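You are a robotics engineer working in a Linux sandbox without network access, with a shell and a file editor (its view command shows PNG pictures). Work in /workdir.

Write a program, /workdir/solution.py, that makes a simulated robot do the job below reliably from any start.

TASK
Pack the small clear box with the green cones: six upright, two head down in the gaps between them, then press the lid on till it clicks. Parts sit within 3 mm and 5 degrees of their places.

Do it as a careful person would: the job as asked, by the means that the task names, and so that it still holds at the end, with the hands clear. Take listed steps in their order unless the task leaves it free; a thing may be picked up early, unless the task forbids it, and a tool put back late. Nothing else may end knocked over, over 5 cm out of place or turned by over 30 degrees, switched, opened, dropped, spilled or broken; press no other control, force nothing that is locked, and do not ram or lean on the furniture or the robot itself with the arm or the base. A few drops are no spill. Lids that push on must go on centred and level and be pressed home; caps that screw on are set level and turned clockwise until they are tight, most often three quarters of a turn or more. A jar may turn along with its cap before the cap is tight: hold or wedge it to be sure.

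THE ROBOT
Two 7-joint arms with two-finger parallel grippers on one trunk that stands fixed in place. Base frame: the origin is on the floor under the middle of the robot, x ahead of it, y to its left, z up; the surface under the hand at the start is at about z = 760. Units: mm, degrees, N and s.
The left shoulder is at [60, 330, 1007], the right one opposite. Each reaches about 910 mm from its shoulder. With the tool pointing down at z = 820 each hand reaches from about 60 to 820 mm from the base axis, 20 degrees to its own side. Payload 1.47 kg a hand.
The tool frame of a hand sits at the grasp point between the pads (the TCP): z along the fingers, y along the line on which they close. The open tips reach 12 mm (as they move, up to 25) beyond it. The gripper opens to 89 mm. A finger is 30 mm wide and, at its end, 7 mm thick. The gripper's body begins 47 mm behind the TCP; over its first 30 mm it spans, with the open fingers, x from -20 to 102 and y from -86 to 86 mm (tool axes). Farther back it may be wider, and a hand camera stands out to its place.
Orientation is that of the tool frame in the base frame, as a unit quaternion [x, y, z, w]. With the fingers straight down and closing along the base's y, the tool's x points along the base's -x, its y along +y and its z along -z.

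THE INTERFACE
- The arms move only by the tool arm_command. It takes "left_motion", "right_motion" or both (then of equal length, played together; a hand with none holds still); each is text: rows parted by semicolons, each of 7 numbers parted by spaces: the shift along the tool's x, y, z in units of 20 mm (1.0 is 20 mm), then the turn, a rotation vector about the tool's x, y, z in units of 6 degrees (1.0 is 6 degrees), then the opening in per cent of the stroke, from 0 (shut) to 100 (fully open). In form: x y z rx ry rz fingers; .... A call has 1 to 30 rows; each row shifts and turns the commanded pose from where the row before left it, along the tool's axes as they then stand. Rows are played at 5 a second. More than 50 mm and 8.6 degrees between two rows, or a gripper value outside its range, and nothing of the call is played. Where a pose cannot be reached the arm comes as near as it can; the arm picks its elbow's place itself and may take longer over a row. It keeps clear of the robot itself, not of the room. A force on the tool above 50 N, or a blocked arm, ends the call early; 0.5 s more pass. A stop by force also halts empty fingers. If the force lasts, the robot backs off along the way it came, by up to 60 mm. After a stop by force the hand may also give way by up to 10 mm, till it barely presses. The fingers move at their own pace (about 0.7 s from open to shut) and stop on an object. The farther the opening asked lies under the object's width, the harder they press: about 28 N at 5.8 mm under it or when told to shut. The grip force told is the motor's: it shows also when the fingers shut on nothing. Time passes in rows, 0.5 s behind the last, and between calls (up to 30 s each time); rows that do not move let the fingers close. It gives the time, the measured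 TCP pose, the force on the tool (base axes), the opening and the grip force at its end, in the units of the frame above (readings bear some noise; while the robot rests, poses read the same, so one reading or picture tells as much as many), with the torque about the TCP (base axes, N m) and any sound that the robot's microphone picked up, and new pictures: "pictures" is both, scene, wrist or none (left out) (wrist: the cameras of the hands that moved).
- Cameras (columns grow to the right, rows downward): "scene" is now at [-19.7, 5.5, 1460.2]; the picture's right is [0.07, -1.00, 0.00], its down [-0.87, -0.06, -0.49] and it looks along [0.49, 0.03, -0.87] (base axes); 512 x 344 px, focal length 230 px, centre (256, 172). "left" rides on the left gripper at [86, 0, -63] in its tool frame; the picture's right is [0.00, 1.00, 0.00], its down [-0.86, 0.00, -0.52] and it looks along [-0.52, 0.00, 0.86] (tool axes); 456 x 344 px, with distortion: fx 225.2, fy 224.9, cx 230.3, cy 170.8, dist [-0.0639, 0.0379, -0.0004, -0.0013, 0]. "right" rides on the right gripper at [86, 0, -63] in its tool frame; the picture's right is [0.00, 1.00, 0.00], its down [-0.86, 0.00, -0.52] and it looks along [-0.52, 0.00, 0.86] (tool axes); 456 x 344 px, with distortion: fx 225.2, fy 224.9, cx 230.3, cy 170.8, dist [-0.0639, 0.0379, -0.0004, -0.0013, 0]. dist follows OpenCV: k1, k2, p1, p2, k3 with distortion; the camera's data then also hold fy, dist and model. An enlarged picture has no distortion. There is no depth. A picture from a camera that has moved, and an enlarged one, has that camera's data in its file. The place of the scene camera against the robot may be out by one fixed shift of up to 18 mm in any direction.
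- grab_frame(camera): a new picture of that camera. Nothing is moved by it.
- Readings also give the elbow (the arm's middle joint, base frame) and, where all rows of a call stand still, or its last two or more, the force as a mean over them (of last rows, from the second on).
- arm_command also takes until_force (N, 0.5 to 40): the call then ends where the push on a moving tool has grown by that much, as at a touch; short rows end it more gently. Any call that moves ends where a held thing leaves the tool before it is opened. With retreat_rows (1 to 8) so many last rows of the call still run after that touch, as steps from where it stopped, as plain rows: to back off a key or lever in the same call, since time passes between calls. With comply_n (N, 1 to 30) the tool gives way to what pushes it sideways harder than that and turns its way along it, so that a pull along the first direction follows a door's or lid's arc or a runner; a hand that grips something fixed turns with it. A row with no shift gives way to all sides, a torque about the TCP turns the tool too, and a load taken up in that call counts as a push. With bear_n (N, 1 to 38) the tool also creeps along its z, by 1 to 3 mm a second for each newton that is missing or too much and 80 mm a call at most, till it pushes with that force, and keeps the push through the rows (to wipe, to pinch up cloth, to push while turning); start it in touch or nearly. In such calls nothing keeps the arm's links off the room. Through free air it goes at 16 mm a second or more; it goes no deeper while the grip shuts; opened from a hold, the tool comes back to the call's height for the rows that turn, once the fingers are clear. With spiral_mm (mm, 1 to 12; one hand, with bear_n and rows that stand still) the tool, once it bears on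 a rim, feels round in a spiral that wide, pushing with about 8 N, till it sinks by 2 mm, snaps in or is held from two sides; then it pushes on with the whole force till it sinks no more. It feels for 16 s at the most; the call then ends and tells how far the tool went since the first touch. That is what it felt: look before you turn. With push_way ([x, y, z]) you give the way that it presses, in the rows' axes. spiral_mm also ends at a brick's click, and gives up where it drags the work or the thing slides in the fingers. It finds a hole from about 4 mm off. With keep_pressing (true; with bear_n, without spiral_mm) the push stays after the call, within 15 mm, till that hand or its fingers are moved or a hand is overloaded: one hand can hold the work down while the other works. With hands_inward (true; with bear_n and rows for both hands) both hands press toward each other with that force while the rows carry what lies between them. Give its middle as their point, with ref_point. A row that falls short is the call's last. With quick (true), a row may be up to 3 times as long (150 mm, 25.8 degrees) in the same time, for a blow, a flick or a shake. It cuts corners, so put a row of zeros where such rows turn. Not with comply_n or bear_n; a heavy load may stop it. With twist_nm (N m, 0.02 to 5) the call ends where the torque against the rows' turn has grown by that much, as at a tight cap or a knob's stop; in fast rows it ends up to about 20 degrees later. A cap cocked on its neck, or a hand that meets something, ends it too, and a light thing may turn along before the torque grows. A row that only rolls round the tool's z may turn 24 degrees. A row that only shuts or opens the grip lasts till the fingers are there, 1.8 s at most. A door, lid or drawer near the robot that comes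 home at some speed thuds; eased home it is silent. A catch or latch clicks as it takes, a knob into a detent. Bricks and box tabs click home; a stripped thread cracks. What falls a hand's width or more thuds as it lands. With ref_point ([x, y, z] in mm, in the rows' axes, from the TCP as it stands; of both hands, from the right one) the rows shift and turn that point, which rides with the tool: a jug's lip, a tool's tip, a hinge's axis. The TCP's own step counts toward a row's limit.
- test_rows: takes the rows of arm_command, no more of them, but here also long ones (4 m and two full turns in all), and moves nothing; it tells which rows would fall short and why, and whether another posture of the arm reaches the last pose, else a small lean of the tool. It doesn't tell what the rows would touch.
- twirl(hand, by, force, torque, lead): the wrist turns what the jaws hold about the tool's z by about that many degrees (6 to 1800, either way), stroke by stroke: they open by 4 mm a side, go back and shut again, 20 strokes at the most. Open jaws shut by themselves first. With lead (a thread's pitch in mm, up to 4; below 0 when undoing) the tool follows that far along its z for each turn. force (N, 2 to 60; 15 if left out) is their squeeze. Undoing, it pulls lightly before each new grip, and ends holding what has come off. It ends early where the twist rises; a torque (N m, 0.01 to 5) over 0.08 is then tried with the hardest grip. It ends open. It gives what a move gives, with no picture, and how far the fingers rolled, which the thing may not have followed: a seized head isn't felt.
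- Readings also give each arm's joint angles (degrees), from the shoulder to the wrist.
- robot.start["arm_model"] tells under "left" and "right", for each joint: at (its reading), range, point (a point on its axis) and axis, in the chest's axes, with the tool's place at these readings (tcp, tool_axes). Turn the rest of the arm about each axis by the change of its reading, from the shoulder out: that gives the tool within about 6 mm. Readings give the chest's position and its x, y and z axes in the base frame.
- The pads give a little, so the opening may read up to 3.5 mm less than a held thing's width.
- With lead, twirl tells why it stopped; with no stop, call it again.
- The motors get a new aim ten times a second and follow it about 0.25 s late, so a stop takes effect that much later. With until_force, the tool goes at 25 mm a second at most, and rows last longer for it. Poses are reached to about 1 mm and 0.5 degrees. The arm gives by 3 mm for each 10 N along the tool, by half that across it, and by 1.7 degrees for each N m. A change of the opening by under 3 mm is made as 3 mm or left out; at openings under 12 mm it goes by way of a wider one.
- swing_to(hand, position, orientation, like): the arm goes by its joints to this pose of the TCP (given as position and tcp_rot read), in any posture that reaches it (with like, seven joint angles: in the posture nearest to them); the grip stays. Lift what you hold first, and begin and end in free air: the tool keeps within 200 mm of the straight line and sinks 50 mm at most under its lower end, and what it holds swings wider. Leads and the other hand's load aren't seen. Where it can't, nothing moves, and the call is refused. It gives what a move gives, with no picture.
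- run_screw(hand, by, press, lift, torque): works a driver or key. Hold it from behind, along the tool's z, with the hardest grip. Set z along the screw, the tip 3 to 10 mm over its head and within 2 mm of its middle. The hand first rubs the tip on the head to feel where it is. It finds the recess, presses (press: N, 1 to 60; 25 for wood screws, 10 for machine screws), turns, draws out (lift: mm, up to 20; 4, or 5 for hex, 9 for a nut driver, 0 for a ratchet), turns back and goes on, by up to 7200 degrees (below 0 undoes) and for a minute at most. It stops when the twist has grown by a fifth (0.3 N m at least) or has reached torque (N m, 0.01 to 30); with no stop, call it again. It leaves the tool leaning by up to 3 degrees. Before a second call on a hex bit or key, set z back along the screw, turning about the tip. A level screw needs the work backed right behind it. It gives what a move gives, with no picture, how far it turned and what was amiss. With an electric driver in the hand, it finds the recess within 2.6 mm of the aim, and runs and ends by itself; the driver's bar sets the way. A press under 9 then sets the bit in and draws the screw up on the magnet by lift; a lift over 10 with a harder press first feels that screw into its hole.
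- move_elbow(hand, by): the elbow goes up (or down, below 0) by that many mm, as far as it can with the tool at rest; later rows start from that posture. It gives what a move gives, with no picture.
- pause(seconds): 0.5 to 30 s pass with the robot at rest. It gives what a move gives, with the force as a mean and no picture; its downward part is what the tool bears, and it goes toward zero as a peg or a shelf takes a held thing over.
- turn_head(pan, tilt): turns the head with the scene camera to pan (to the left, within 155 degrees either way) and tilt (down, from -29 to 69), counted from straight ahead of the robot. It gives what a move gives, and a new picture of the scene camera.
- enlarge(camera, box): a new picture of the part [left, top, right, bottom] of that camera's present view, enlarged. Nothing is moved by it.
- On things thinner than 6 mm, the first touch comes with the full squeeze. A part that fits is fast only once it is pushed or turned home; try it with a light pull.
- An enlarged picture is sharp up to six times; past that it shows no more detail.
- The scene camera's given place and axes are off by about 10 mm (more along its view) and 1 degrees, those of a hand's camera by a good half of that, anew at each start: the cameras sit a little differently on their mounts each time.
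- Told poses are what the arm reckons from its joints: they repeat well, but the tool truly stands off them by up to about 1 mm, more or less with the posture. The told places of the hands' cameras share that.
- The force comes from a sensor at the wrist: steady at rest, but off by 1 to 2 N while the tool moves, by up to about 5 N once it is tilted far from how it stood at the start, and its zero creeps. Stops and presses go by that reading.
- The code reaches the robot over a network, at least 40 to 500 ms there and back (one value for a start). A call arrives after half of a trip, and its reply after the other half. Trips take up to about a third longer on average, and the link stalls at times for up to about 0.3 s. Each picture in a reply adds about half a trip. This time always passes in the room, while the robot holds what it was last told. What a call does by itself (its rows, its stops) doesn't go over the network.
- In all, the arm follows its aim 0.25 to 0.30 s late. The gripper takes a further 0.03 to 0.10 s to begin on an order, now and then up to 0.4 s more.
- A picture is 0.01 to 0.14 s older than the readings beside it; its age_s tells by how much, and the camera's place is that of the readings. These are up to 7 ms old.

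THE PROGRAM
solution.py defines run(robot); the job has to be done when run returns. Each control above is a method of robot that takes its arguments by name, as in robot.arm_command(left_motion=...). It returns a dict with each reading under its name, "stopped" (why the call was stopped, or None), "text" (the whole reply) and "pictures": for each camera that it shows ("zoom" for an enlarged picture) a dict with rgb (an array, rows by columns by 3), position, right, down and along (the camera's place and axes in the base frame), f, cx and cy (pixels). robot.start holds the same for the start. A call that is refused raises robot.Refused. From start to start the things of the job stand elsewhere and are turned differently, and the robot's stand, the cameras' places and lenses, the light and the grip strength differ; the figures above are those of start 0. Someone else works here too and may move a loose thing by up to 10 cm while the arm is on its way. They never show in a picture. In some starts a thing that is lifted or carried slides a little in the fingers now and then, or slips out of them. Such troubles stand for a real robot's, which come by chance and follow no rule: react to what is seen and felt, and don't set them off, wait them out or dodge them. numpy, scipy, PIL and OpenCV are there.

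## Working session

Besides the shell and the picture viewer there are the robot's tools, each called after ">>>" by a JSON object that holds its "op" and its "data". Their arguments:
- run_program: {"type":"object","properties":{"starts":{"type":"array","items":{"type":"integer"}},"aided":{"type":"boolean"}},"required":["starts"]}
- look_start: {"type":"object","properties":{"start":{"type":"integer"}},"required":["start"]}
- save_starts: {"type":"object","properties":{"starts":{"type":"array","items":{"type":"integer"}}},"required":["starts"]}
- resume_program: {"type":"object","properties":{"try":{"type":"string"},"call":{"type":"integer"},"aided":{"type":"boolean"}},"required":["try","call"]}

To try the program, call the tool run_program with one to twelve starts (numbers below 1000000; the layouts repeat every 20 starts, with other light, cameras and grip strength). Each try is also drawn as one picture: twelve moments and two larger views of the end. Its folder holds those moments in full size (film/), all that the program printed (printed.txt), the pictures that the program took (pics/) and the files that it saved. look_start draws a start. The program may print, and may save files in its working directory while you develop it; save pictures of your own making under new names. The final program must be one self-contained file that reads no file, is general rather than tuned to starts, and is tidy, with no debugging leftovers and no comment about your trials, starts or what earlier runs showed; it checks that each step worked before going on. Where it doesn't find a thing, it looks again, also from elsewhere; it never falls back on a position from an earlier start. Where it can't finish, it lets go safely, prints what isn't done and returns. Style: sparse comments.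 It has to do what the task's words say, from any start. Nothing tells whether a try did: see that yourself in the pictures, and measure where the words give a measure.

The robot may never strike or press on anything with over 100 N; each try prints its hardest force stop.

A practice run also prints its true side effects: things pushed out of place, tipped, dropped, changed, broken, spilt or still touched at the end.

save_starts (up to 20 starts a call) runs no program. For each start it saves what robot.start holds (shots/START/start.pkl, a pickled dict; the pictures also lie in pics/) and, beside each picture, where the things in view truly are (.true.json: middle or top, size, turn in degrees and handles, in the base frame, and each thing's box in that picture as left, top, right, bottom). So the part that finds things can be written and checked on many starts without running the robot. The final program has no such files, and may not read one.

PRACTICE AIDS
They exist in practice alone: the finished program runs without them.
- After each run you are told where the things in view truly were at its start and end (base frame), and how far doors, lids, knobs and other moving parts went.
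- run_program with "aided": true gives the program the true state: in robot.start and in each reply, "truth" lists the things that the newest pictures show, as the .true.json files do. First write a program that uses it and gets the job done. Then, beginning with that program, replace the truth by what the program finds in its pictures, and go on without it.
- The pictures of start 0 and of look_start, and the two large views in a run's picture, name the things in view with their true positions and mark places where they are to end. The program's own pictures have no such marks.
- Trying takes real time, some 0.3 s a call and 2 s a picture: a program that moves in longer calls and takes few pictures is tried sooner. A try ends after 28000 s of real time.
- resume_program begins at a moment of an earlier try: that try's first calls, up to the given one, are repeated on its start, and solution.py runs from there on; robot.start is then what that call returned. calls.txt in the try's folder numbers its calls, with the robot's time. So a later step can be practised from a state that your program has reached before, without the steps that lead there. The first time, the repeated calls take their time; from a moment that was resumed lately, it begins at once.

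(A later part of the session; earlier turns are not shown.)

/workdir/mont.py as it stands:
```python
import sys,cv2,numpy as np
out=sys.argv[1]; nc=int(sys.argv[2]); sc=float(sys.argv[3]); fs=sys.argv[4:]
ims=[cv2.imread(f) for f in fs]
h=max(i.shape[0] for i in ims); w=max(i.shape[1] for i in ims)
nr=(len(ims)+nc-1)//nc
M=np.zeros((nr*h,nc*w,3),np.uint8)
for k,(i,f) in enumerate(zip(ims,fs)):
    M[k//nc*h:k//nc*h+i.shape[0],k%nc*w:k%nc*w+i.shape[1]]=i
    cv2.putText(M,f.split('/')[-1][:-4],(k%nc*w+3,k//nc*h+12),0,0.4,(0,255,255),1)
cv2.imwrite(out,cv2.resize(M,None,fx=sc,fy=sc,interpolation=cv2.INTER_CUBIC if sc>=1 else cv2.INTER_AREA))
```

```bash
cd /workdir && ls -la . src dev runs && cat src/a_head.py
```

```text
.:
total 76
drwxr-xr-x  8 agent agent  4096 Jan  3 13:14 .
drwxr-xr-x 22 root  root   4096 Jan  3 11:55 ..
drwxr-xr-x  2 agent agent  4096 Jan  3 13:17 dev
-rw-r--r--  1 agent agent   547 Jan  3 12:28 mont.py
drwxr-xr-x  2 agent agent  4096 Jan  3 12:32 pics
drwxr-xr-x 10 agent agent  4096 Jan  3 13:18 runs
drwxr-xr-x 22 agent agent  4096 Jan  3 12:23 shots
-rw-r--r--  1 agent agent 32823 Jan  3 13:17 solution.py
drwxr-xr-x  2 agent agent  4096 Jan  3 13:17 src
drwxr-xr-x  3 agent agent  4096 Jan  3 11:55 start0
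-rw-r--r--  1 agent agent   788 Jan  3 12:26 tools_overview.py

dev:
total 52
drwxr-xr-x 2 agent agent 4096 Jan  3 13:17 .
drwxr-xr-x 8 agent agent 4096 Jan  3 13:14 ..
-rw-r--r-- 1 agent agent 9131 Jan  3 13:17 aided_job.py
-rw-r--r-- 1 agent agent 2796 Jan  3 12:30 base.py
-rw-r--r-- 1 agent agent  935 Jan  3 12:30 e1.py
-rw-r--r-- 1 agent agent 1607 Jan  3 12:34 e2.py
-rw-r--r-- 1 agent agent 2789 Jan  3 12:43 e3.py
-rw-r--r-- 1 agent agent 1908 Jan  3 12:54 e4.py
-rw-r--r-- 1 agent agent  998 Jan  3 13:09 e5.py
-rw-r--r-- 1 agent agent 1688 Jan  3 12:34 kin.py
-rw-r--r-- 1 agent agent 1527 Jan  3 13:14 reach.py

runs:
total 40
drwxr-xr-x 10 agent agent 4096 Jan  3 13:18 .
drwxr-xr-x  8 agent agent 4096 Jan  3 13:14 ..
drwxr-xr-x  3 agent agent 4096 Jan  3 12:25 002_start1
drwxr-xr-x  4 agent agent 4096 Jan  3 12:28 003_start0
drwxr-xr-x  4 agent agent 4096 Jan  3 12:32 004_start0
drwxr-xr-x  4 agent agent 4096 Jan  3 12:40 005_start0
drwxr-xr-x  4 agent agent 4096 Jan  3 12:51 006_start0
drwxr-xr-x  4 agent agent 4096 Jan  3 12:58 007_start0
drwxr-xr-x  4 agent agent 4096 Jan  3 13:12 008_start0
drwxr-xr-x  4 agent agent 4096 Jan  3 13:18 009_start12

src:
total 40
drwxr-xr-x 2 agent agent  4096 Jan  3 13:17 .
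drwxr-xr-x 8 agent agent  4096 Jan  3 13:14 ..
-rw-r--r-- 1 agent agent  4616 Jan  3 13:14 a_head.py
-rw-r--r-- 1 agent agent  8462 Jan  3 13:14 b_arm.py
-rw-r--r-- 1 agent agent 10614 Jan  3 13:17 d_table.py
"""Packs eight incense cones into the small clear box and snaps the lid on.

A hand pose is [x, y, z, yaw, tilt, roll]; at zero angles the fingers point down and the hand camera is on the
robot's side. Tilt turns the hand about the line on which the fingers close. Units: mm, degrees, N.
"""
import cv2
import numpy as np
from scipy.optimize import least_squares
from scipy.spatial.transform import Rotation

UP = np.array([0.0, 0.0, 1.0])
FLIP = np.diag([-1.0, 1.0, -1.0])
STROKE = 88.8
TABLE = 760.0

CONE_LENGTH, BASE_RADIUS, TIP_RADIUS = 40.0, 10.4, 4.0
TAPER = np.degrees(np.arctan((BASE_RADIUS - TIP_RADIUS) / CONE_LENGTH))
PITCH = 22.7
SLOTS = [(u * PITCH, v * PITCH) for v in (0.5, -0.5) for u in (-1, 0, 1)]
GAPS = [(-0.5 * PITCH, 0.0), (0.5 * PITCH, 0.0)]

# Heights over the table and half sizes.
FLOOR, RIM, JIG_TOP, LID_HEIGHT, LID_RESTING = 9.5, 38.0, 18.0, 21.0, 34.5
BOX_HALF, JIG_HALF, LID_HALF = (38.0, 26.5), (53.0, 41.0), (40.0, 28.5)
LEAFLET_GAP, LEAFLET_RISE, LEAFLET_HEIGHT = 62.0, 1.4, 275.0


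class Trouble(Exception):
    """A step went wrong; a new look and another try may mend it."""


class Slipped(Trouble):
    """The held thing left the fingers."""


def unit(v):
    return np.asarray(v, float) / np.linalg.norm(v)


def wrap(angle, period=360.0):
    return (angle + period / 2) % period - period / 2


def heading(yaw):
    return np.array([np.cos(np.radians(yaw)), np.sin(np.radians(yaw)), 0.0])


def azimuth(v):
    return np.degrees(np.arctan2(v[1], v[0]))


def angle_between(a, b):
    return np.degrees(np.arccos(np.clip(unit(a) @ unit(b), -1, 1)))


def attitude(pose):
    return Rotation.from_euler('ZYX', np.asarray(pose)[..., 3:] * [1, -1, 1], degrees=True).as_matrix() @ FLIP


def pose_at(point, tool_point, yaw, tilt, roll=0.0):
    """The hand pose that brings a point of the tool frame to a point of the base frame."""
    pose = np.array([0, 0, 0, yaw, tilt, roll], float)
    pose[:3] = point - attitude(pose) @ tool_point
    return pose


def raised(pose, by):
    return pose + np.array([0, 0, by, 0, 0, 0.0])


def grid(xs, ys, zs):
    return np.stack(np.meshgrid(xs, ys, zs), -1).reshape(-1, 3).astype(float)


class Frame:
    """A rigid placement: an origin and a matrix whose columns are the axes."""

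    def __init__(self, origin, axes):
        self.origin, self.axes = np.array(origin, float), np.array(axes, float)

    @classmethod
    def level(cls, origin, yaw):
        return cls(origin, np.column_stack([heading(yaw), heading(yaw + 90), UP]))

    @classmethod
    def along(cls, origin, z):
        z = unit(z)
        x = unit(np.cross(UP if abs(z[2]) < 0.9 else [0, 1, 0], z))
        return cls(origin, np.column_stack([x, np.cross(z, x), z]))

    @classmethod
    def of_hand(cls, pose):
        return cls(pose[:3], attitude(pose))

    @property
    def yaw(self):
        return azimuth(self.axes[:, 0])

    @property
    def z(self):
        return self.axes[:, 2]

    def out(self, points):
        return np.asarray(points, float) @ self.axes.T + self.origin

    def into(self, points):
        return (np.asarray(points, float) - self.origin) @ self.axes

    def __mul__(self, inner):
        return Frame(self.out(inner.origin), self.axes @ inner.axes)

    def inverse(self):
        return Frame(-self.origin @ self.axes, self.axes.T)

    def moved(self, shift, turn=(0, 0, 0)):
        """Shifted and turned about its own origin, along the outer axes."""
        return Frame(self.origin + shift, Rotation.from_rotvec(turn, degrees=True).as_matrix() @ self.axes)


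# A cone is a Frame with its origin in the middle of the wide end and z towards the tip.

def cone_radius(station):
    return BASE_RADIUS + (TIP_RADIUS - BASE_RADIUS) * station / CONE_LENGTH


def cone_middle(cone):
    return cone.out([0, 0, CONE_LENGTH / 2])


def standing_cone(foot):
    return Frame.along(foot, UP)


def lying_cone(spot, yaw):
    """A cone on its side with its middle over the spot and its tip towards yaw."""
    cos, sin = np.cos(np.radians(TAPER)), np.sin(np.radians(TAPER))
    axis = heading(yaw) * cos - UP * sin
    return Frame.along(spot + UP * cone_radius(CONE_LENGTH / 2) * cos - axis * CONE_LENGTH / 2, axis)


def stands(cone):
    return cone.z[2] > 0.95


def ring(radius, z, count=32):
    a = np.linspace(0, 2 * np.pi, count, endpoint=False)
    return np.column_stack([radius * np.cos(a), radius * np.sin(a), np.full(count, z)])


CONE_SHELL = np.vstack([ring(BASE_RADIUS, 0.0), ring(TIP_RADIUS, CONE_LENGTH)])
LID_SHELL = grid(np.linspace(-1, 1, 7) * LID_HALF[0], np.linspace(-1, 1, 5) * LID_HALF[1], [0.0])
```

```bash
cd /workdir && cat src/b_arm.py
```

```text
def finger_reach(opening):
    """How far the finger tips stand beyond the TCP."""
    return np.interp(opening, [0, 18, 36, 53, 71, 89], [24.9, 25.3, 24.5, 22.3, 18.5, 12.3])


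def hand_shape(narrow, wide):
    """Points on the hand while its opening stays in a range, and the sideways room that each one needs."""
    tip = max(finger_reach(narrow), finger_reach(wide))
    across = np.linspace(-15, 15, 11)
    inner, outer = narrow / 2, wide / 2

    def both(low, high, count):
        ys = np.linspace(low, high, count)
        return np.concatenate([ys, -ys])

    parts = [(grid(across, both(inner, outer + 7, 5), [tip]), 1.0),
             (grid([-15, 15], both(inner, outer + 7, 5), tip - np.arange(3, 15, 3)), 1.0),
             (grid(across[::2], both(inner + 3, outer + 12, 3), tip - np.array([14, 22])), 3.0),
             (grid([-19, 0, 19], both(inner + 5, outer + 22, 3), tip - np.array([32, 45])), 6.0),
             (grid([-20, 0, 20], both(10, outer + 42, 5), [-40, -55]), 8.0),
             (grid([-38, 0, 38], np.linspace(-54, 54, 5), [-60, -90, -120]), 14.0),
             (grid([70, 86, 103], [-14, 0, 14], [-45, -63, -82]), 10.0),
             (np.vstack([ring(60, z, 8) for z in (-160, -210, -260, -300)]), 25.0)]
    return np.vstack([p for p, _ in parts]), np.concatenate([np.full(len(p), room) for p, room in parts])


class Arm:
    def __init__(self, robot, side):
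        self.robot, self.side = robot, side
        start = robot.start
        model = start['arm_model'][side]
        chest = Frame(start['chest position'], np.transpose(start['chest axes']))
        self.home_joints = np.array(model['at'], float)
        self.limits = np.array(model['range'], float)
        self.joint_points = chest.out(model['point'])
        self.joint_axes = np.array([unit(chest.axes @ axis) for axis in model['axis']])
        self.home_tool = chest * Frame(model['tcp'], np.transpose(model['tool_axes']))
        self.sign = 1 if side == 'left' else -1
        self.parking = np.array([300.0, 380.0 * self.sign, 1050.0, 20.0 * self.sign, 0.0, 0.0])
        self.aim = np.zeros(6)
        self.read(start)
        self.aim, self.home_pose = self.pose.copy(), self.pose.copy()
        self.opening = STROKE
        self.load = None
        self.mount_error = np.zeros(6)
        self.calibrated = False
        self.heard = ''

    def read(self, reply):
        axes = Rotation.from_quat(reply[self.side + '_tcp_rot']).as_matrix()
        angles = Rotation.from_matrix(axes @ FLIP).as_euler('ZYX', degrees=True) * [1, -1, 1]
        angles[0] = self.aim[3] + wrap(angles[0] - self.aim[3])
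        self.pose = np.concatenate([reply[self.side + '_position'], angles])
        self.force = np.array(reply[self.side + '_contact_force'], float)
        self.width = reply[self.side + '_gripper_width']
        self.squeeze = reply[self.side + '_grip_force']

    @property
    def frame(self):
        return Frame.of_hand(self.pose)

    def yaws(self, yaw, period=360.0):
        """The yaws equal to the given one, up to the period, that the wrist may be able to take."""
        return self.sign * np.arange((self.sign * yaw + 70) % period - 70, 345, period)

    def forward(self, joints):
        count = len(joints)
        axes, shift = np.tile(np.eye(3), (count, 1, 1)), np.zeros((count, 3))
        points, ways = [], []
        for k, (point, way) in enumerate(zip(self.joint_points, self.joint_axes)):
            points.append(axes @ point + shift)
            ways.append(axes @ way)
            turn = Rotation.from_rotvec(np.outer(joints[:, k] - self.home_joints[k], way), degrees=True)
            axes = axes @ turn.as_matrix()
            shift = points[-1] - axes @ point
        tcp = axes @ self.home_tool.origin + shift
        jacobian = np.stack([np.hstack([np.cross(w, tcp - p) / 250, w]) for p, w in zip(points, ways)], -1)
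        return tcp, axes @ self.home_tool.axes, jacobian

    def strain(self, poses):
        """How awkward each pose is for the arm: 0 at ease, infinite out of reach."""
        poses = np.atleast_2d(poses)
        joints = np.tile(self.home_joints, (len(poses), 1))
        for share in np.minimum(np.arange(1, 37) / 26, 1):
            goal = self.home_pose + share * (poses - self.home_pose)
            tcp, axes, jacobian = self.forward(joints)
            turn = Rotation.from_matrix(attitude(goal) @ axes.transpose(0, 2, 1)).as_rotvec()
            miss = np.hstack([(goal[:, :3] - tcp) / 250, turn])
            pull = np.radians(self.home_joints - joints) * [0.1, 0.03, 0.1, 0, 0.03, 0, 0]
            across = jacobian.transpose(0, 2, 1)
            rest = miss[..., None] - jacobian @ pull[..., None]
            change = pull + (across @ np.linalg.solve(jacobian @ across + 0.002 * np.eye(6), rest))[..., 0]
            joints = np.clip(joints + np.clip(np.degrees(change), -20, 20), *self.limits.T)
        spare = np.minimum(joints - self.limits[:, 0], self.limits[:, 1] - joints)
        cost = np.sum((np.maximum(30 - spare, 0) / [12, 12, 12, 25, 12, 12, 12]) ** 2, 1)
        cost += (np.maximum(60 - joints[:, 3], 0) / 12) ** 2 + (np.maximum(20 - joints[:, 5], 0) / 30) ** 2
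        return np.where((np.linalg.norm(miss, axis=1) < 0.008) & (joints[:, 3] > 32), cost, np.inf)

    def rows(self, way):
        rows, last = [], self.aim
        for pose in way:
            axes = attitude(last)
            turn = Rotation.from_matrix(axes.T @ attitude(pose)).as_rotvec(degrees=True)
            rows.append([*((pose[:3] - last[:3]) @ axes / 20), *(turn / 6), 100 * self.opening / STROKE])
            last = pose
        return {self.side + '_motion': '; '.join(' '.join(f'{x:.5f}' for x in row) for row in rows)}

    def subdivide(self, path, step, turn):
        way, last = [], self.aim
        for pose in path:
            change = pose - last
            count = int(np.ceil(max(np.linalg.norm(change[:3]) / step, np.linalg.norm(change[3:]) / turn, 0.1)))
            way += [last + change * (k + 1) / count for k in range(count)]
            last = pose
        return way

    def reaches(self, path):
        way = self.subdivide(path, 400, 25)
        way = [way[k] for k in np.unique(np.linspace(len(way) - 1, 0, 30).round().astype(int))]
        try:
            return 'fall short' not in self.robot.test_rows(**self.rows(way))['text']
        except self.robot.Refused:
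            return False

    def move(self, path, step=45.0, touch=None, rest=0, bearing=False):
        """Moves through the poses; returns True where it was ended by a touch of the given force."""
        way = self.subdivide(path, step, 8.0)
        way += [way[-1]] * rest
        options = {'until_force': touch} if touch else {}
        while way:
            part, way = way[:30], way[30:]
            reply = self.robot.arm_command(**self.rows(part), **options)
            first, self.aim = self.aim, part[-1].copy()
            self.read(reply)
            self.heard += ' ' + str(reply.get('heard') or '')
            why = reply['stopped'] or ''
            if 'as much as was asked' in why:
                line = np.vstack([np.linspace(a, b, 40) for a, b in zip([first] + part, part)])
                self.aim = line[np.argmin(np.linalg.norm(line[:, :3] - self.pose[:3], axis=1))]
                return True
            if why or 'out of reach' in reply['text']:
                self.aim = self.pose.copy()
                if 'left the tool' not in why:
                    raise Trouble(f'the {self.side} arm did not get through: {why or "out of reach"}')
                if self.load is not None:
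                    raise Slipped('the held thing left the fingers')
                return self.move([path[-1]], step, touch, rest)
        if not bearing:
            far = np.linalg.norm(self.pose[:3] - self.aim[:3]) > 3
            self.aim += (self.pose - self.aim) * (1.0 if far else 0.2)
        return False

    def set_opening(self, opening):
        self.opening = min(opening, STROKE)
        self.move([self.aim], rest=1, bearing=True)

    def lower(self, goal, touch=3.0, last=12.0):
        """Goes straight down, taking the arm's play out on the way; returns True on a touch."""
        if self.aim[2] - goal[2] > last + 4:
            if self.move([raised(goal, last)], step=5, touch=touch):
                return True
            goal = goal + 0.7 * (self.aim - self.pose) * [1, 1, 1, 0, 0, 0]
        return self.move([goal], step=2, touch=touch)
```

```bash
cd /workdir && cat src/d_table.py
```

```text
class Table:
    """What is known to stand on the table, and how much room that leaves the hands."""

    def __init__(self):
        self.box = None     # level frame on the table under the box: x along it, y towards the leaflet
        self.lid = None     # origin in the middle of its open side
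        self.loose = []     # cones that are not in their places
        self.packed = {}    # place in the box -> cone, in the box's frame
        self.leaflet_gap = LEAFLET_GAP

    def cones(self):
        return self.loose + [self.box * cone for cone in self.packed.values()]

    def over_box(self, point, margin=0.0):
        return bool(np.all(np.abs(self.box.into(point)[:2]) < np.add(BOX_HALF, margin)))

    def heights(self, points, room, skip):
        """How high the things reach that lie within each point's room."""
        local = self.box.into(points)
        top = np.clip((local[:, 1] + room - self.leaflet_gap) * LEAFLET_RISE, 0, LEAFLET_HEIGHT)
        beyond_wall = np.max(np.abs(local[:, :2]) - BOX_HALF, 1)
        at_jig = np.max(np.abs(local[:, :2]) - JIG_HALF, 1) < room + 1
        at_box = np.where(beyond_wall > room, JIG_TOP, np.where(beyond_wall > -room - 2.5, RIM, FLOOR))
        top = self.box.origin[2] + np.maximum(top, at_jig * at_box)
        if self.lid is not None and self.lid is not skip:
            at_lid = np.max(np.abs(self.lid.into(points)[:, :2]) - LID_HALF, 1) < room + 2
            top[at_lid] = np.maximum(top[at_lid], self.lid.origin[2] + LID_HEIGHT)
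        for cone in self.cones():
            if cone is skip:
                continue
            doubt = 0.0 if self.over_box(cone.origin) else 3.0
            near = np.flatnonzero(np.linalg.norm((points - cone_middle(cone))[:, :2], axis=1) < room + 35)
            for station in np.linspace(0, CONE_LENGTH, 11):
                centre, radius = cone.out([0, 0, station]), cone_radius(station)
                off = np.linalg.norm((points[near] - centre)[:, :2], axis=1) - room[near] - doubt
                bulge = np.sqrt(np.maximum(radius ** 2 - np.maximum(off, 0) ** 2, 0) * max(1 - cone.z[2] ** 2, 0))
                top[near] = np.maximum(top[near], np.where(off < radius, centre[2] + bulge, 0))
        return top

    def headroom(self, poses, shape, skip=None, wider=0.0, floor=0.0):
        """For each pose, by how much the hand clears the things and the given height over the table."""
        poses = np.atleast_2d(poses)
        points, room = shape
        world = points @ attitude(poses).transpose(0, 2, 1) + poses[:, None, :3]
        top = self.heights(world.reshape(-1, 3), np.tile(room + wider, len(poses)), skip)
        return (world[..., 2] - np.maximum(top, self.box.origin[2] + floor).reshape(len(poses), -1)).min(1)

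    def aloft(self, poses, shape):
        """The poses, raised as far as needed to travel over everything."""
        poses = np.array(poses, float, ndmin=2)
        poses[:, 2] += np.maximum(7 - self.headroom(poses, shape, wider=10.0, floor=CONE_LENGTH + 3), 0)
        return poses

    def route(self, start, goal, shape):
        change = goal - start
        count = int(max(np.linalg.norm(change[:3]) / 20, np.linalg.norm(change[3:]) / 7.5)) + 2
        way = self.aloft(np.linspace(start, goal, count), shape)
        crest = np.argmax(way[:, 2] - np.linspace(start[2], goal[2], count))
        way[:crest + 1, 2] = np.maximum(way[:crest + 1, 2], np.linspace(way[0, 2], way[crest, 2], crest + 1))
        way[crest:, 2] = np.maximum(way[crest:, 2], np.linspace(way[crest, 2], way[-1, 2], count - crest))
        return list(way) + [goal]

    def free_spots(self):
        """Places on the cloth in front of the box with nothing near, best first."""
        spots = self.box.out(grid(np.arange(-80, 130, 15), np.arange(-130, -70, 15), [0]))
        others = [cone_middle(cone) for cone in self.cones()] + [self.box.origin]
        others += [] if self.lid is None else list(self.lid.out(LID_SHELL))
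        room = np.linalg.norm((spots[:, None] - np.array(others))[..., :2], axis=2).min(1)
        aside = np.linalg.norm(self.box.into(spots) - [0, -95, 0], axis=1)
        return spots[np.argsort(0.1 * aside - np.minimum(room, 70))]


def with_load(shape, points):
    return np.vstack([shape[0], points]), np.concatenate([shape[1], np.zeros(len(points))])


def lean_in_hand(held):
    """The angle from the fingers' direction to a held thing's z, in the sense of the hand's tilt."""
    return np.degrees(np.arctan2(-held.z[0], held.z[2]))


class Grasp:
    """One way to take a thing: the arm, its pose, the openings, and how the thing then sits in the hand."""

    def __init__(self, arm, pick, thing, width, slack, cost):
        self.arm, self.pick, self.width, self.opening, self.cost = arm, pick, width, width + slack, cost
        self.held = Frame.of_hand(pick).inverse() * thing
        self.put = None


class Goal:
    """Where a cone is to go: its middle, its axis' angle from straight down, and how far it may fall."""

    def __init__(self, middle, lean, fall):
        self.middle, self.lean, self.fall = middle, lean, fall

    def tilt_for(self, held):
        return min((wrap(side * self.lean - lean_in_hand(held)) for side in (1, -1)), key=abs)

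    def pose_for(self, held, yaw):
        return pose_at(self.middle, cone_middle(held), yaw, self.tilt_for(held))


def cone_grasps(table, arm, cone, goal):
    """Ways to take the cone that leave the hand room and let it be turned as the goal asks."""
    by_tip = goal.lean > 135
    options = []
    if stands(cone) and by_tip:
        for tilt in (0, 10, -10, 18, -18, 27, -27):
            x = np.clip(0.6 * tilt, -8, 8)
            station = 30.5 + (15 - abs(x)) * np.sin(np.radians(abs(tilt)))
            options += [(yaw, tilt, station, [x], (tilt / 14) ** 2) for yaw in arm.yaws(table.box.yaw, 15)]
    else:
        yaws = arm.yaws(table.box.yaw, 30) if abs(cone.z[2]) > 0.97 else arm.yaws(azimuth(cone.z), 180)
        for yaw in yaws:
            for tilt in range(-60, 61, 5):
                along = cone.z @ attitude([0, 0, 0, yaw, tilt, 0])[:, 2]
                if abs(along) > 0.4:
                    station = 6.0 if along > 0 else 25.0
                    options.append((yaw, tilt, station, sorted(np.arange(-10, 11.0), key=abs), (tilt / 40) ** 2))
    grasps = []
    for yaw, tilt, station, xs, cost in options:
        width = 2 * cone_radius(station if station > 20 else 0)
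        slack = 5.0 if table.over_box(cone_middle(cone)) else 13.0
        picks = np.array([pose_at(cone.out([0, 0, station]), [x, 0, finger_reach(width)], yaw, tilt) for x in xs])
        if abs(goal.tilt_for(Frame.of_hand(picks[0]).inverse() * cone)) > 62:
            continue
        shape = hand_shape(width, width + slack)
        clear = np.flatnonzero(table.headroom(picks, shape, skip=cone) > 1.5)
        if len(clear):
            pick = picks[clear[0]]
            tight = table.headroom(pick, shape, skip=cone, wider=4.0)[0] < 1
            grasps.append(Grasp(arm, pick, cone, width, slack, cost + 2.0 * tight))
    return grasps


def cone_puts(table, arm, held, width, goal, skip=None):
    """Poses in which the held cone can be let go at the goal, and their costs."""
    poses = np.array([goal.pose_for(held, yaw) for yaw in arm.yaws(table.box.yaw, 15)])
    shape = hand_shape(width, width + 5)
    fall = np.maximum(0.5 - table.headroom(poses, shape, skip), 0)
    safe_fall = np.maximum(0.5 - table.headroom(poses, shape, skip, wider=1.2), 0)
    poses[:, 2] += np.where(safe_fall <= goal.fall, safe_fall, fall)
    cost = 0.15 * safe_fall + 2.0 * (safe_fall > goal.fall) + (poses[:, 4] / 40) ** 2
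    cost += (wrap(poses[:, 3] - table.box.yaw, 90) / 40) ** 2
    return poses[fall <= goal.fall], cost[fall <= goal.fall]


def effort(arm, poses, rise):
    """The arm's strain at the poses and at the given height over them."""
    return np.maximum(*np.split(arm.strain(np.vstack([poses, raised(poses, rise)])), 2))


def turning(a, b):
    return (np.abs(a[..., 3] - b[..., 3]) + np.abs(a[..., 4] - b[..., 4])) / 120


def cone_plans(table, arm, cone, goal):
    grasps = cone_grasps(table, arm, cone, goal)
    if not grasps:
        return []
    strains = effort(arm, np.array([grasp.pick for grasp in grasps]), 45)
    puts, plans = {}, []
    for grasp, strain in zip(grasps, strains):
        if not np.isfinite(strain):
            continue
        kind = tuple(np.round([*cone_middle(grasp.held) / 2, lean_in_hand(grasp.held) / 3]))
        if kind not in puts:
            poses, cost = cone_puts(table, arm, grasp.held, grasp.width, goal, skip=cone)
            puts[kind] = poses, cost + effort(arm, poses, 50) if len(poses) else cost
        poses, cost = puts[kind]
        if np.isfinite(cost).any():
            cost = cost + turning(poses, grasp.pick)
            grasp.put = poses[np.argmin(cost)]
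            grasp.cost += strain + cost.min()
            plans.append(grasp)
    return plans


def lid_pose(held, seat, yaw):
    """The hand pose, near the given yaw, that sets the held lid level and square on the seat."""
    tilt = wrap(180 - lean_in_hand(held))
    length = attitude([0, 0, 0, yaw, tilt, 0]) @ held.axes[:, 0]
    return pose_at(seat.origin, held.origin, yaw + wrap(seat.yaw - azimuth(length), 180), tilt)


def lid_plans(table, arm, seat):
    lid, plans = table.lid, []
    for turn, width, slack, cost in ((0, 53.0, 20.0, 0.0), (90, 76.0, 12.8, 4.0)):
        shape = hand_shape(width - 6, width + slack)
        for yaw in arm.yaws(lid.yaw + turn, 180):
            for tilt in (0, 12, -12, 20, -20, 28, -28, 36, -36, 44, -44):
                x = np.clip(0.5 * tilt, -7, 7)
                height = 5.5 + (15 - abs(x)) * np.sin(np.radians(abs(tilt)))
                pick = pose_at(lid.out([0, 0, height]), [x, 0, finger_reach(width - 4)], yaw, tilt)
                for spin in (0, 180, -180):
                    grasp = Grasp(arm, pick, lid, width, slack, cost + (tilt / 16) ** 2)
                    grasp.put = lid_pose(grasp.held, seat, yaw + spin)
                    room = table.headroom([pick, grasp.put], hand_shape(width, width + 12), skip=lid)[1]
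                    if room > -8 and table.headroom(pick, shape, skip=lid)[0] > 1.5:
                        plans.append(grasp)
    if plans:
        picks, puts = (np.array([getattr(plan, name) for plan in plans]) for name in ('pick', 'put'))
        for plan, cost in zip(plans, effort(arm, picks, 50) + effort(arm, puts, 50) + turning(picks, puts)):
            plan.cost += cost
    return [plan for plan in plans if np.isfinite(plan.cost)]
```

```bash
cd /workdir && cat dev/aided_job.py; ls runs/009_start12 runs/009_start12/pics; cat runs/009_start12/printed.txt
```

```text
import pickle,time
np.set_printoptions(precision=1,suppress=True,linewidth=200)
LOG=[]
CAM=np.array([86,0,-63.])
def tproj(pic,P):
    d=np.array(P,float)-pic['position']; z=d@pic['along']
    return np.stack([pic['cx']+pic['f']*(d@pic['right'])/z,pic['cy']+pic['f']*(d@pic['down'])/z],-1)
class Job:
    def __init__(s,robot):
        s.robot=robot; s.arms=[Arm(robot,'left'),Arm(robot,'right')]; s.table=Table(); s.active=None
    def snap(s,label,cam,box,arm=None,**kw):
        r=s.robot.enlarge(camera=cam,box=[int(round(b)) for b in box])
        LOG.append(dict(label=label,cam=cam,pic=r['pictures']['zoom'],truth=r.get('truth'),pose=None if arm is None else arm.pose.copy(),width=None if arm is None else arm.width,load=None if arm is None or arm.load is None else (arm.load.origin,arm.load.axes),**kw))
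        return r
    def close(s,label,arm,pts,pad=12,**kw):
        t=arm.frame.into(pts)-CAM; z=t@[-.518,0,.855]; px=np.stack([230+225*t[:,1]/z,171+225*(t@[-.855,0,-.518])/z],1)
        lo=np.maximum(px.min(0)-pad,0); hi=np.minimum(px.max(0)+pad,[456,344])
        return s.snap(label,arm.side,[*lo,*hi],arm,**kw)
    def rimpts(s): return s.table.box.out(grid([-45,45],[-33,33],[10,50]))
    def shape(s,arm):
        sh=hand_shape(arm.width,max(arm.width,arm.opening))
        return sh if arm.load is None else with_load(sh,arm.load.out(s.load_shell))
    def travel(s,arm,goal):
        way=s.table.route(arm.aim,goal,s.shape(arm))
        arm.move(way,step=45 if arm.load is None else 30,rest=1)
    def use(s,arm):
        if s.active is not None and s.active is not arm: s.travel(s.active,s.active.parking)
        s.active=arm
    def choose(s,plans):
        for p in sorted(plans,key=lambda p:p.cost+turning(p.pick,p.arm.aim)+(0 if p.arm is s.active else 3))[:12]:
            s.use(p.arm)
            if p.arm.reaches([raised(p.pick,50),p.pick,raised(p.pick,50),raised(p.put,50),p.put]): return p
            print('   not reached',p.arm.side,p.pick,p.put)
        raise Trouble('no plan')
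    def joints(s,arm): return np.array(s.robot.pause(seconds=0.5)[arm.side+'_joint angles'])
    def views(s,arm):
        T=s.table; s.use(arm); arm.opening=STROKE
        opts=[]
        for yaw in arm.yaws(T.box.yaw,45):
            for tilt in(-35,-15,0,15,30):
                for D in(135,210):
                    opts.append(pose_at(T.box.out([0,0,RIM]),CAM+D*unit([-.42,0,.9]),yaw,tilt))
        opts=np.array(opts); ok=(T.headroom(opts,hand_shape(89,89),wider=10,floor=43)>7)&(arm.strain(opts)<1.5); opts=opts[ok]
        sc=np.array([1,1,1,.6,2,0]); sel=[np.argmin(turning(opts,np.array([0,0,0,20*arm.sign,0,0]))+opts[:,2]/300)]
        for k in range(5): sel.append(np.argmax(np.min([np.linalg.norm((opts-opts[j])*sc,axis=1) for j in sel],0)))
        first=opts[sel[0]]
        extra=[first+[-30,45,20,0,0,0],first+[-30,-45,20,0,0,0],first+[-40,0,90,0,0,0]]
        for k,p in enumerate([first]+extra+sorted(opts[sel[1:]],key=lambda p:arm.sign*p[3])):
            if not arm.reaches([p]): print('view not reached',p); continue
            s.travel(arm,p); s.close('calib',arm,s.rimpts(),pad=20)
        p=pose_at(T.box.out([-20,-110,75]),[0,0,25],opts[sel[0]][3]+180*0,0); p=pose_at(T.box.out([60,-90,70]),[0,0,25],20*arm.sign,-0)
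        if not arm.reaches([p]): p[4]=15
        s.travel(arm,p)
        for w in(STROKE,50,20):
            arm.set_opening(w); s.snap('fingers',arm.side,[100,150,360,344] if w>60 else [140,150,320,290],arm)
    def cone(s,cone,place,goal):
        T=s.table; t0=time.time()
        p=s.choose(sum((cone_plans(T,a,cone,goal) for a in s.arms),[])); arm=p.arm
        print('plan',arm.side,p.pick,p.put,'cost %.1f'%p.cost,'%.1fs'%(time.time()-t0))
        arm.opening=p.opening
        hover=T.aloft(raised(p.pick,30),hand_shape(p.opening,p.opening))[0]
        s.travel(arm,hover); s.close('hover',arm,cone_middle(cone)+grid([-45,45],[-45,45],[0]),target=cone_middle(cone))
        t=arm.lower(p.pick); print('  pick touch',t,arm.pose-p.pick,s.joints(arm))
        if t: arm.move([raised(arm.aim,1)])
        arm.set_opening(0); arm.load=arm.frame.inverse()*cone; s.load_shell=CONE_SHELL; T.loose.remove(cone)
        print('  width',arm.width,arm.squeeze)
        arm.move([hover],step=15,rest=1); s.close('held',arm,arm.load.out(CONE_SHELL)@arm.frame.axes.T+arm.frame.origin,pad=20)
        put=goal.pose_for(arm.load,p.put[3]); put[2]+=max(0,0.5-T.headroom(put,hand_shape(arm.width,arm.width+5),wider=1.2 if goal.fall>5 else 0)[0])
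        s.travel(arm,T.aloft(put,s.shape(arm))[0]); s.close('over',arm,np.vstack([s.rimpts(),(arm.frame*arm.load).out(CONE_SHELL)]))
        t=arm.lower(put if goal.fall>5 else raised(put,-1)); print('  put touch',t,arm.pose-put,'fall %.1f'%(put[2]-goal.pose_for(arm.load,p.put[3])[2]),s.joints(arm))
        arm.load=None; arm.set_opening(arm.width+5.5)
        T.packed[place]=Frame.along([*place,FLOOR],UP) if goal.lean>90 else Frame.along([*place,FLOOR+40],-UP)
        arm.move([raised(put,55)],step=12,rest=1); r=s.close('after',arm,s.rimpts())
        print('  ',[(T.box.into(t['centre']).round(1).tolist(),t['tilt']) for t in r['truth'] if 'green' in t['name'] and T.over_box(t['centre'],10)])
    def lid(s):
        T=s.table; seat=T.box.moved(UP*LID_RESTING); lid=T.lid
        p=s.choose(sum((lid_plans(T,a,seat) for a in s.arms),[])); arm=p.arm
        print('lid',arm.side,p.pick,p.put,'cost %.1f'%p.cost,p.width)
        arm.opening=p.opening; hover=T.aloft(raised(p.pick,45),hand_shape(p.opening,p.opening))[0]
        LP=grid([-50,50],[-40,40],[0,21])
        s.travel(arm,hover); s.close('lidhover',arm,lid.out(LP))
        t=arm.lower(p.pick); print('  touch',t); s.close('lidlow',arm,lid.out(LP))
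        arm.set_opening(p.width-7); arm.load=arm.frame.inverse()*lid; s.load_shell=LID_SHELL; T.lid=None; print('  w',arm.width,arm.squeeze,s.joints(arm))
        arm.move([hover],step=15,rest=1); s.close('lidheld',arm,(arm.frame*arm.load).out(LP))
        put=lid_pose(arm.load,seat,p.put[3])
        look=raised(put,65); look[:3]+=heading(put[3])*45
        if arm.reaches([look]): s.travel(arm,look); s.close('lidbox',arm,s.rimpts()); s.close('lidheld2',arm,(arm.frame*arm.load).out(LP))
        else: print('no look')
        s.travel(arm,T.aloft(put,s.shape(arm))[0]); s.close('lidover',arm,np.vstack([s.rimpts(),(arm.frame*arm.load).out(LP)]))
        t=arm.lower(raised(put,-2),last=9); print('  put',t,arm.pose-put,arm.width,arm.squeeze,s.joints(arm))
        arm.load=None; arm.set_opening(p.width+12); arm.move([raised(put,50)],step=12,rest=1); r=s.close('lidon',arm,s.rimpts())
        print([(t['centre'],t['yaw'],t['tilt']) for t in r['truth'] if 'clear' in t['name']])
        T.lid=seat; top=seat.out([0,0,LID_HEIGHT]); best=None
        opts=np.array([pose_at(top,[15*np.sign(t),0,24.9],y,t) for y in arm.yaws(T.box.yaw,30) for t in(0,12,-12,20,-20,30,-30)])
        c=effort(arm,opts,20)+(opts[:,4]/8)**2+turning(opts,arm.aim)+1e3*(T.headroom(opts,hand_shape(0,0))<-1); press=opts[np.argmin(c)]; print('press',press)
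        arm.opening=0; s.travel(arm,raised(press,20)); t=arm.lower(raised(press,-5),last=10); print('  touch',t,arm.pose-press); p0=arm.pose.copy(); arm.heard=''
        for k in range(12):
            arm.move([arm.aim+[*(-0.6*(arm.pose-p0)[:2]),-2.5,0,0,0]],rest=1,bearing=True); print('   ',arm.pose-p0,arm.force,arm.heard.strip(),arm.squeeze)
            if 'snap' in arm.heard or arm.force[2]>40: break
        arm.move([raised(press,50)],step=12,rest=1); r=s.close('lidshut',arm,s.rimpts())
        print([(t['centre'],t['yaw'],t['tilt']) for t in r['truth'] if 'clear' in t['name']])
    def run(s):
        T=s.table
        for a in s.arms: a.move([a.parking])
        r=s.robot.grab_frame(camera='scene'); sc=r['pictures']['scene']; tr=r['truth']
        LOG.append(dict(label='scene',cam='scene',pic=sc,truth=tr))
        b=[t for t in tr if 'box' in t['name']][0]; T.box=Frame.level([*b['centre'][:2],760],b['yaw'])
        l=[t for t in tr if 'lid' in t['name']][0]; T.lid=Frame.level([*l['centre'][:2],760],l['yaw'])
        for t in tr:
            if 'leaflet' in t['name']: T.leaflet_gap=T.box.into(t['centre'])[1]-96-4
            if 'green' in t['name']:
                c=np.array([*t['centre'][:2],760.]); T.loose.append(standing_cone(c) if t['tilt']<10 else lying_cone(c,t['yaw']+180))
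        for lab,g in(('scenebox',grid([-80,80],[-60,110],[0])),('sceneleft',grid([-260,30],[-240,100],[0,40])),('sceneright',grid([-30,300],[-240,120],[0,40]))):
            px=tproj(sc,T.box.out(g)); s.snap(lab,'scene',[*np.maximum(px.min(0),0),*np.minimum(px.max(0),[512,344])])
        s.views(s.arms[0])
        for place in SLOTS+GAPS:
            up=place in SLOTS
            c=min([c for c in T.loose if stands(c)==up],key=lambda c:np.linalg.norm(c.origin-T.box.origin))
            s.cone(c,place,Goal(T.box.out([*place,FLOOR+20]),180 if up else 0,2.5 if up else 24))
        s.lid()
def run(robot):
    j=Job(robot)
    try: j.run()
    except Trouble as e: print('TROUBLE',e); j.snap('end','scene',[100,60,420,280])
    finally: pickle.dump(LOG,open('log.pkl','wb'))
runs/009_start12:
calls.txt
film
film.png
log.pkl
pics
printed.txt
solution.py

runs/009_start12/pics:
000_left.json
000_left.png
000_right.json
000_right.png
000_scene.json
000_scene.png
003_scene.json
003_scene.png
Traceback (most recent call last):
  File "solution.py", line 649, in run
    try: j.run()
         ~~~~~^^
  File "solution.py", line 633, in run
    b=[t for t in tr if 'box' in t['name']][0]; T.box=Frame.level([*b['centre'][:2],760],b['yaw'])
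      ~~~~~~~~~~~~~~~~~~~~~~~~~~~~~~~~~~~~~^^^
IndexError: list index out of range
```

```bash
cd /workdir && python mont.py pics/m.png 2 2 runs/009_start12/pics/000_scene.png runs/009_start12/pics/003_scene.png && python -c "
import pickle
L=pickle.load(open('runs/009_start12/log.pkl','rb'))
for t in L[0]['truth']: print(t)
"; cat shots/12/pics/000_scene.true.json 2>/dev/null | head -50; ls shots/12 shots/12/*
```

```text
{'name': 'green incense cone', 'centre': [550.0, -32.0, 780.0], 'size': [21.0, 21.0, 40.0], 'yaw': 124.0, 'tilt': 0, 'foot_top_z': [760.0, 800.0]}
{'name': 'green incense cone', 'centre': [538.0, 56.0, 780.0], 'size': [21.0, 21.0, 40.0], 'yaw': 116.0, 'tilt': 0, 'foot_top_z': [760.0, 800.0]}
{'name': 'green incense cone', 'centre': [592.0, 35.0, 780.0], 'size': [21.0, 21.0, 40.0], 'yaw': 169.0, 'tilt': 0, 'foot_top_z': [760.0, 800.0]}
{'name': 'green incense cone', 'centre': [603.0, 129.0, 780.0], 'size': [21.0, 21.0, 40.0], 'yaw': -111.0, 'tilt': 0, 'foot_top_z': [760.0, 800.0]}
{'name': 'green incense cone', 'centre': [665.0, 110.0, 780.0], 'size': [21.0, 21.0, 40.0], 'yaw': -117.0, 'tilt': 0, 'foot_top_z': [760.0, 800.0]}
{'name': 'green incense cone', 'centre': [678.0, 191.0, 780.0], 'size': [21.0, 21.0, 40.0], 'yaw': -47.0, 'tilt': 0, 'foot_top_z': [760.0, 800.0]}
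{'name': 'green incense cone', 'centre': [606.0, -118.0, 767.0], 'size': [21.0, 21.0, 40.0], 'yaw': 113.0, 'tilt': 99, 'foot_top_z': [754.0, 781.0]}
{'name': 'green incense cone', 'centre': [660.0, -114.0, 767.0], 'size': [21.0, 21.0, 40.0], 'yaw': 93.0, 'tilt': 99, 'foot_top_z': [754.0, 781.0]}
{'name': 'raised clear lid', 'centre': [744.0, -77.0, 770.0], 'size': [80.0, 57.0, 21.0], 'yaw': -62.0, 'tilt': 0, 'foot_top_z': [760.0, 781.0]}
{"time_s": 0.0, "things": [{"name": "green incense cone", "centre": [550.0, -32.0, 780.0], "size": [21.0, 21.0, 40.0], "yaw": 124.0, "tilt": 0, "foot_top_z": [760.0, 800.0], "box": [274, 182, 279, 191]}, {"name": "green incense cone", "centre": [538.0, 56.0, 780.0], "size": [21.0, 21.0, 40.0], "yaw": 116.0, "tilt": 0, "foot_top_z": [760.0, 800.0], "box": [253, 183, 258, 192]}, {"name": "green incense cone", "centre": [592.0, 35.0, 780.0], "size": [21.0, 21.0, 40.0], "yaw": 169.0, "tilt": 0, "foot_top_z": [760.0, 800.0]}, {"name": "green incense cone", "centre": [603.0, 129.0, 780.0], "size": [21.0, 21.0, 40.0], "yaw": -111.0, "tilt": 0, "foot_top_z": [760.0, 800.0]}, {"name": "green incense cone", "centre": [665.0, 110.0, 780.0], "size": [21.0, 21.0, 40.0], "yaw": -117.0, "tilt": 0, "foot_top_z": [760.0, 800.0]}, {"name": "green incense cone", "centre": [678.0, 191.0, 780.0], "size": [21.0, 21.0, 40.0], "yaw": -47.0, "tilt": 0, "foot_top_z": [760.0, 800.0]}, {"name": "green incense cone", "centre": [606.0, -118.0, 767.0], "size": [21.0, 21.0, 40.0], "yaw": 113.0, "tilt": 99, "foot_top_z": [754.0, 781.0], "box": [292, 177, 302, 181]}, {"name": "green incense cone", "centre": [660.0, -114.0, 767.0], "size": [21.0, 21.0, 40.0], "yaw": 93.0, "tilt": 99, "foot_top_z": [754.0, 781.0], "box": [291, 166, 300, 171]}, {"name": "raised clear lid",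 "centre": [744.0, -77.0, 770.0], "size": [80.0, 57.0, 21.0], "yaw": -62.0, "tilt": 0, "foot_top_z": [760.0, 781.0]}, {"name": "small clear box", "centre": [696.0, 24.0, 783.0], "size": [76.0, 53.0, 30.0], "yaw": -75.0, "tilt": 0, "foot_top_z": [768.0, 798.0]}]}shots/12/start.pkl

shots/12:
pics
start.pkl

shots/12/pics:
000_left.json
000_left.png
000_left.true.json
000_right.json
000_right.png
000_right.true.json
000_scene.json
000_scene.png
000_scene.true.json
```

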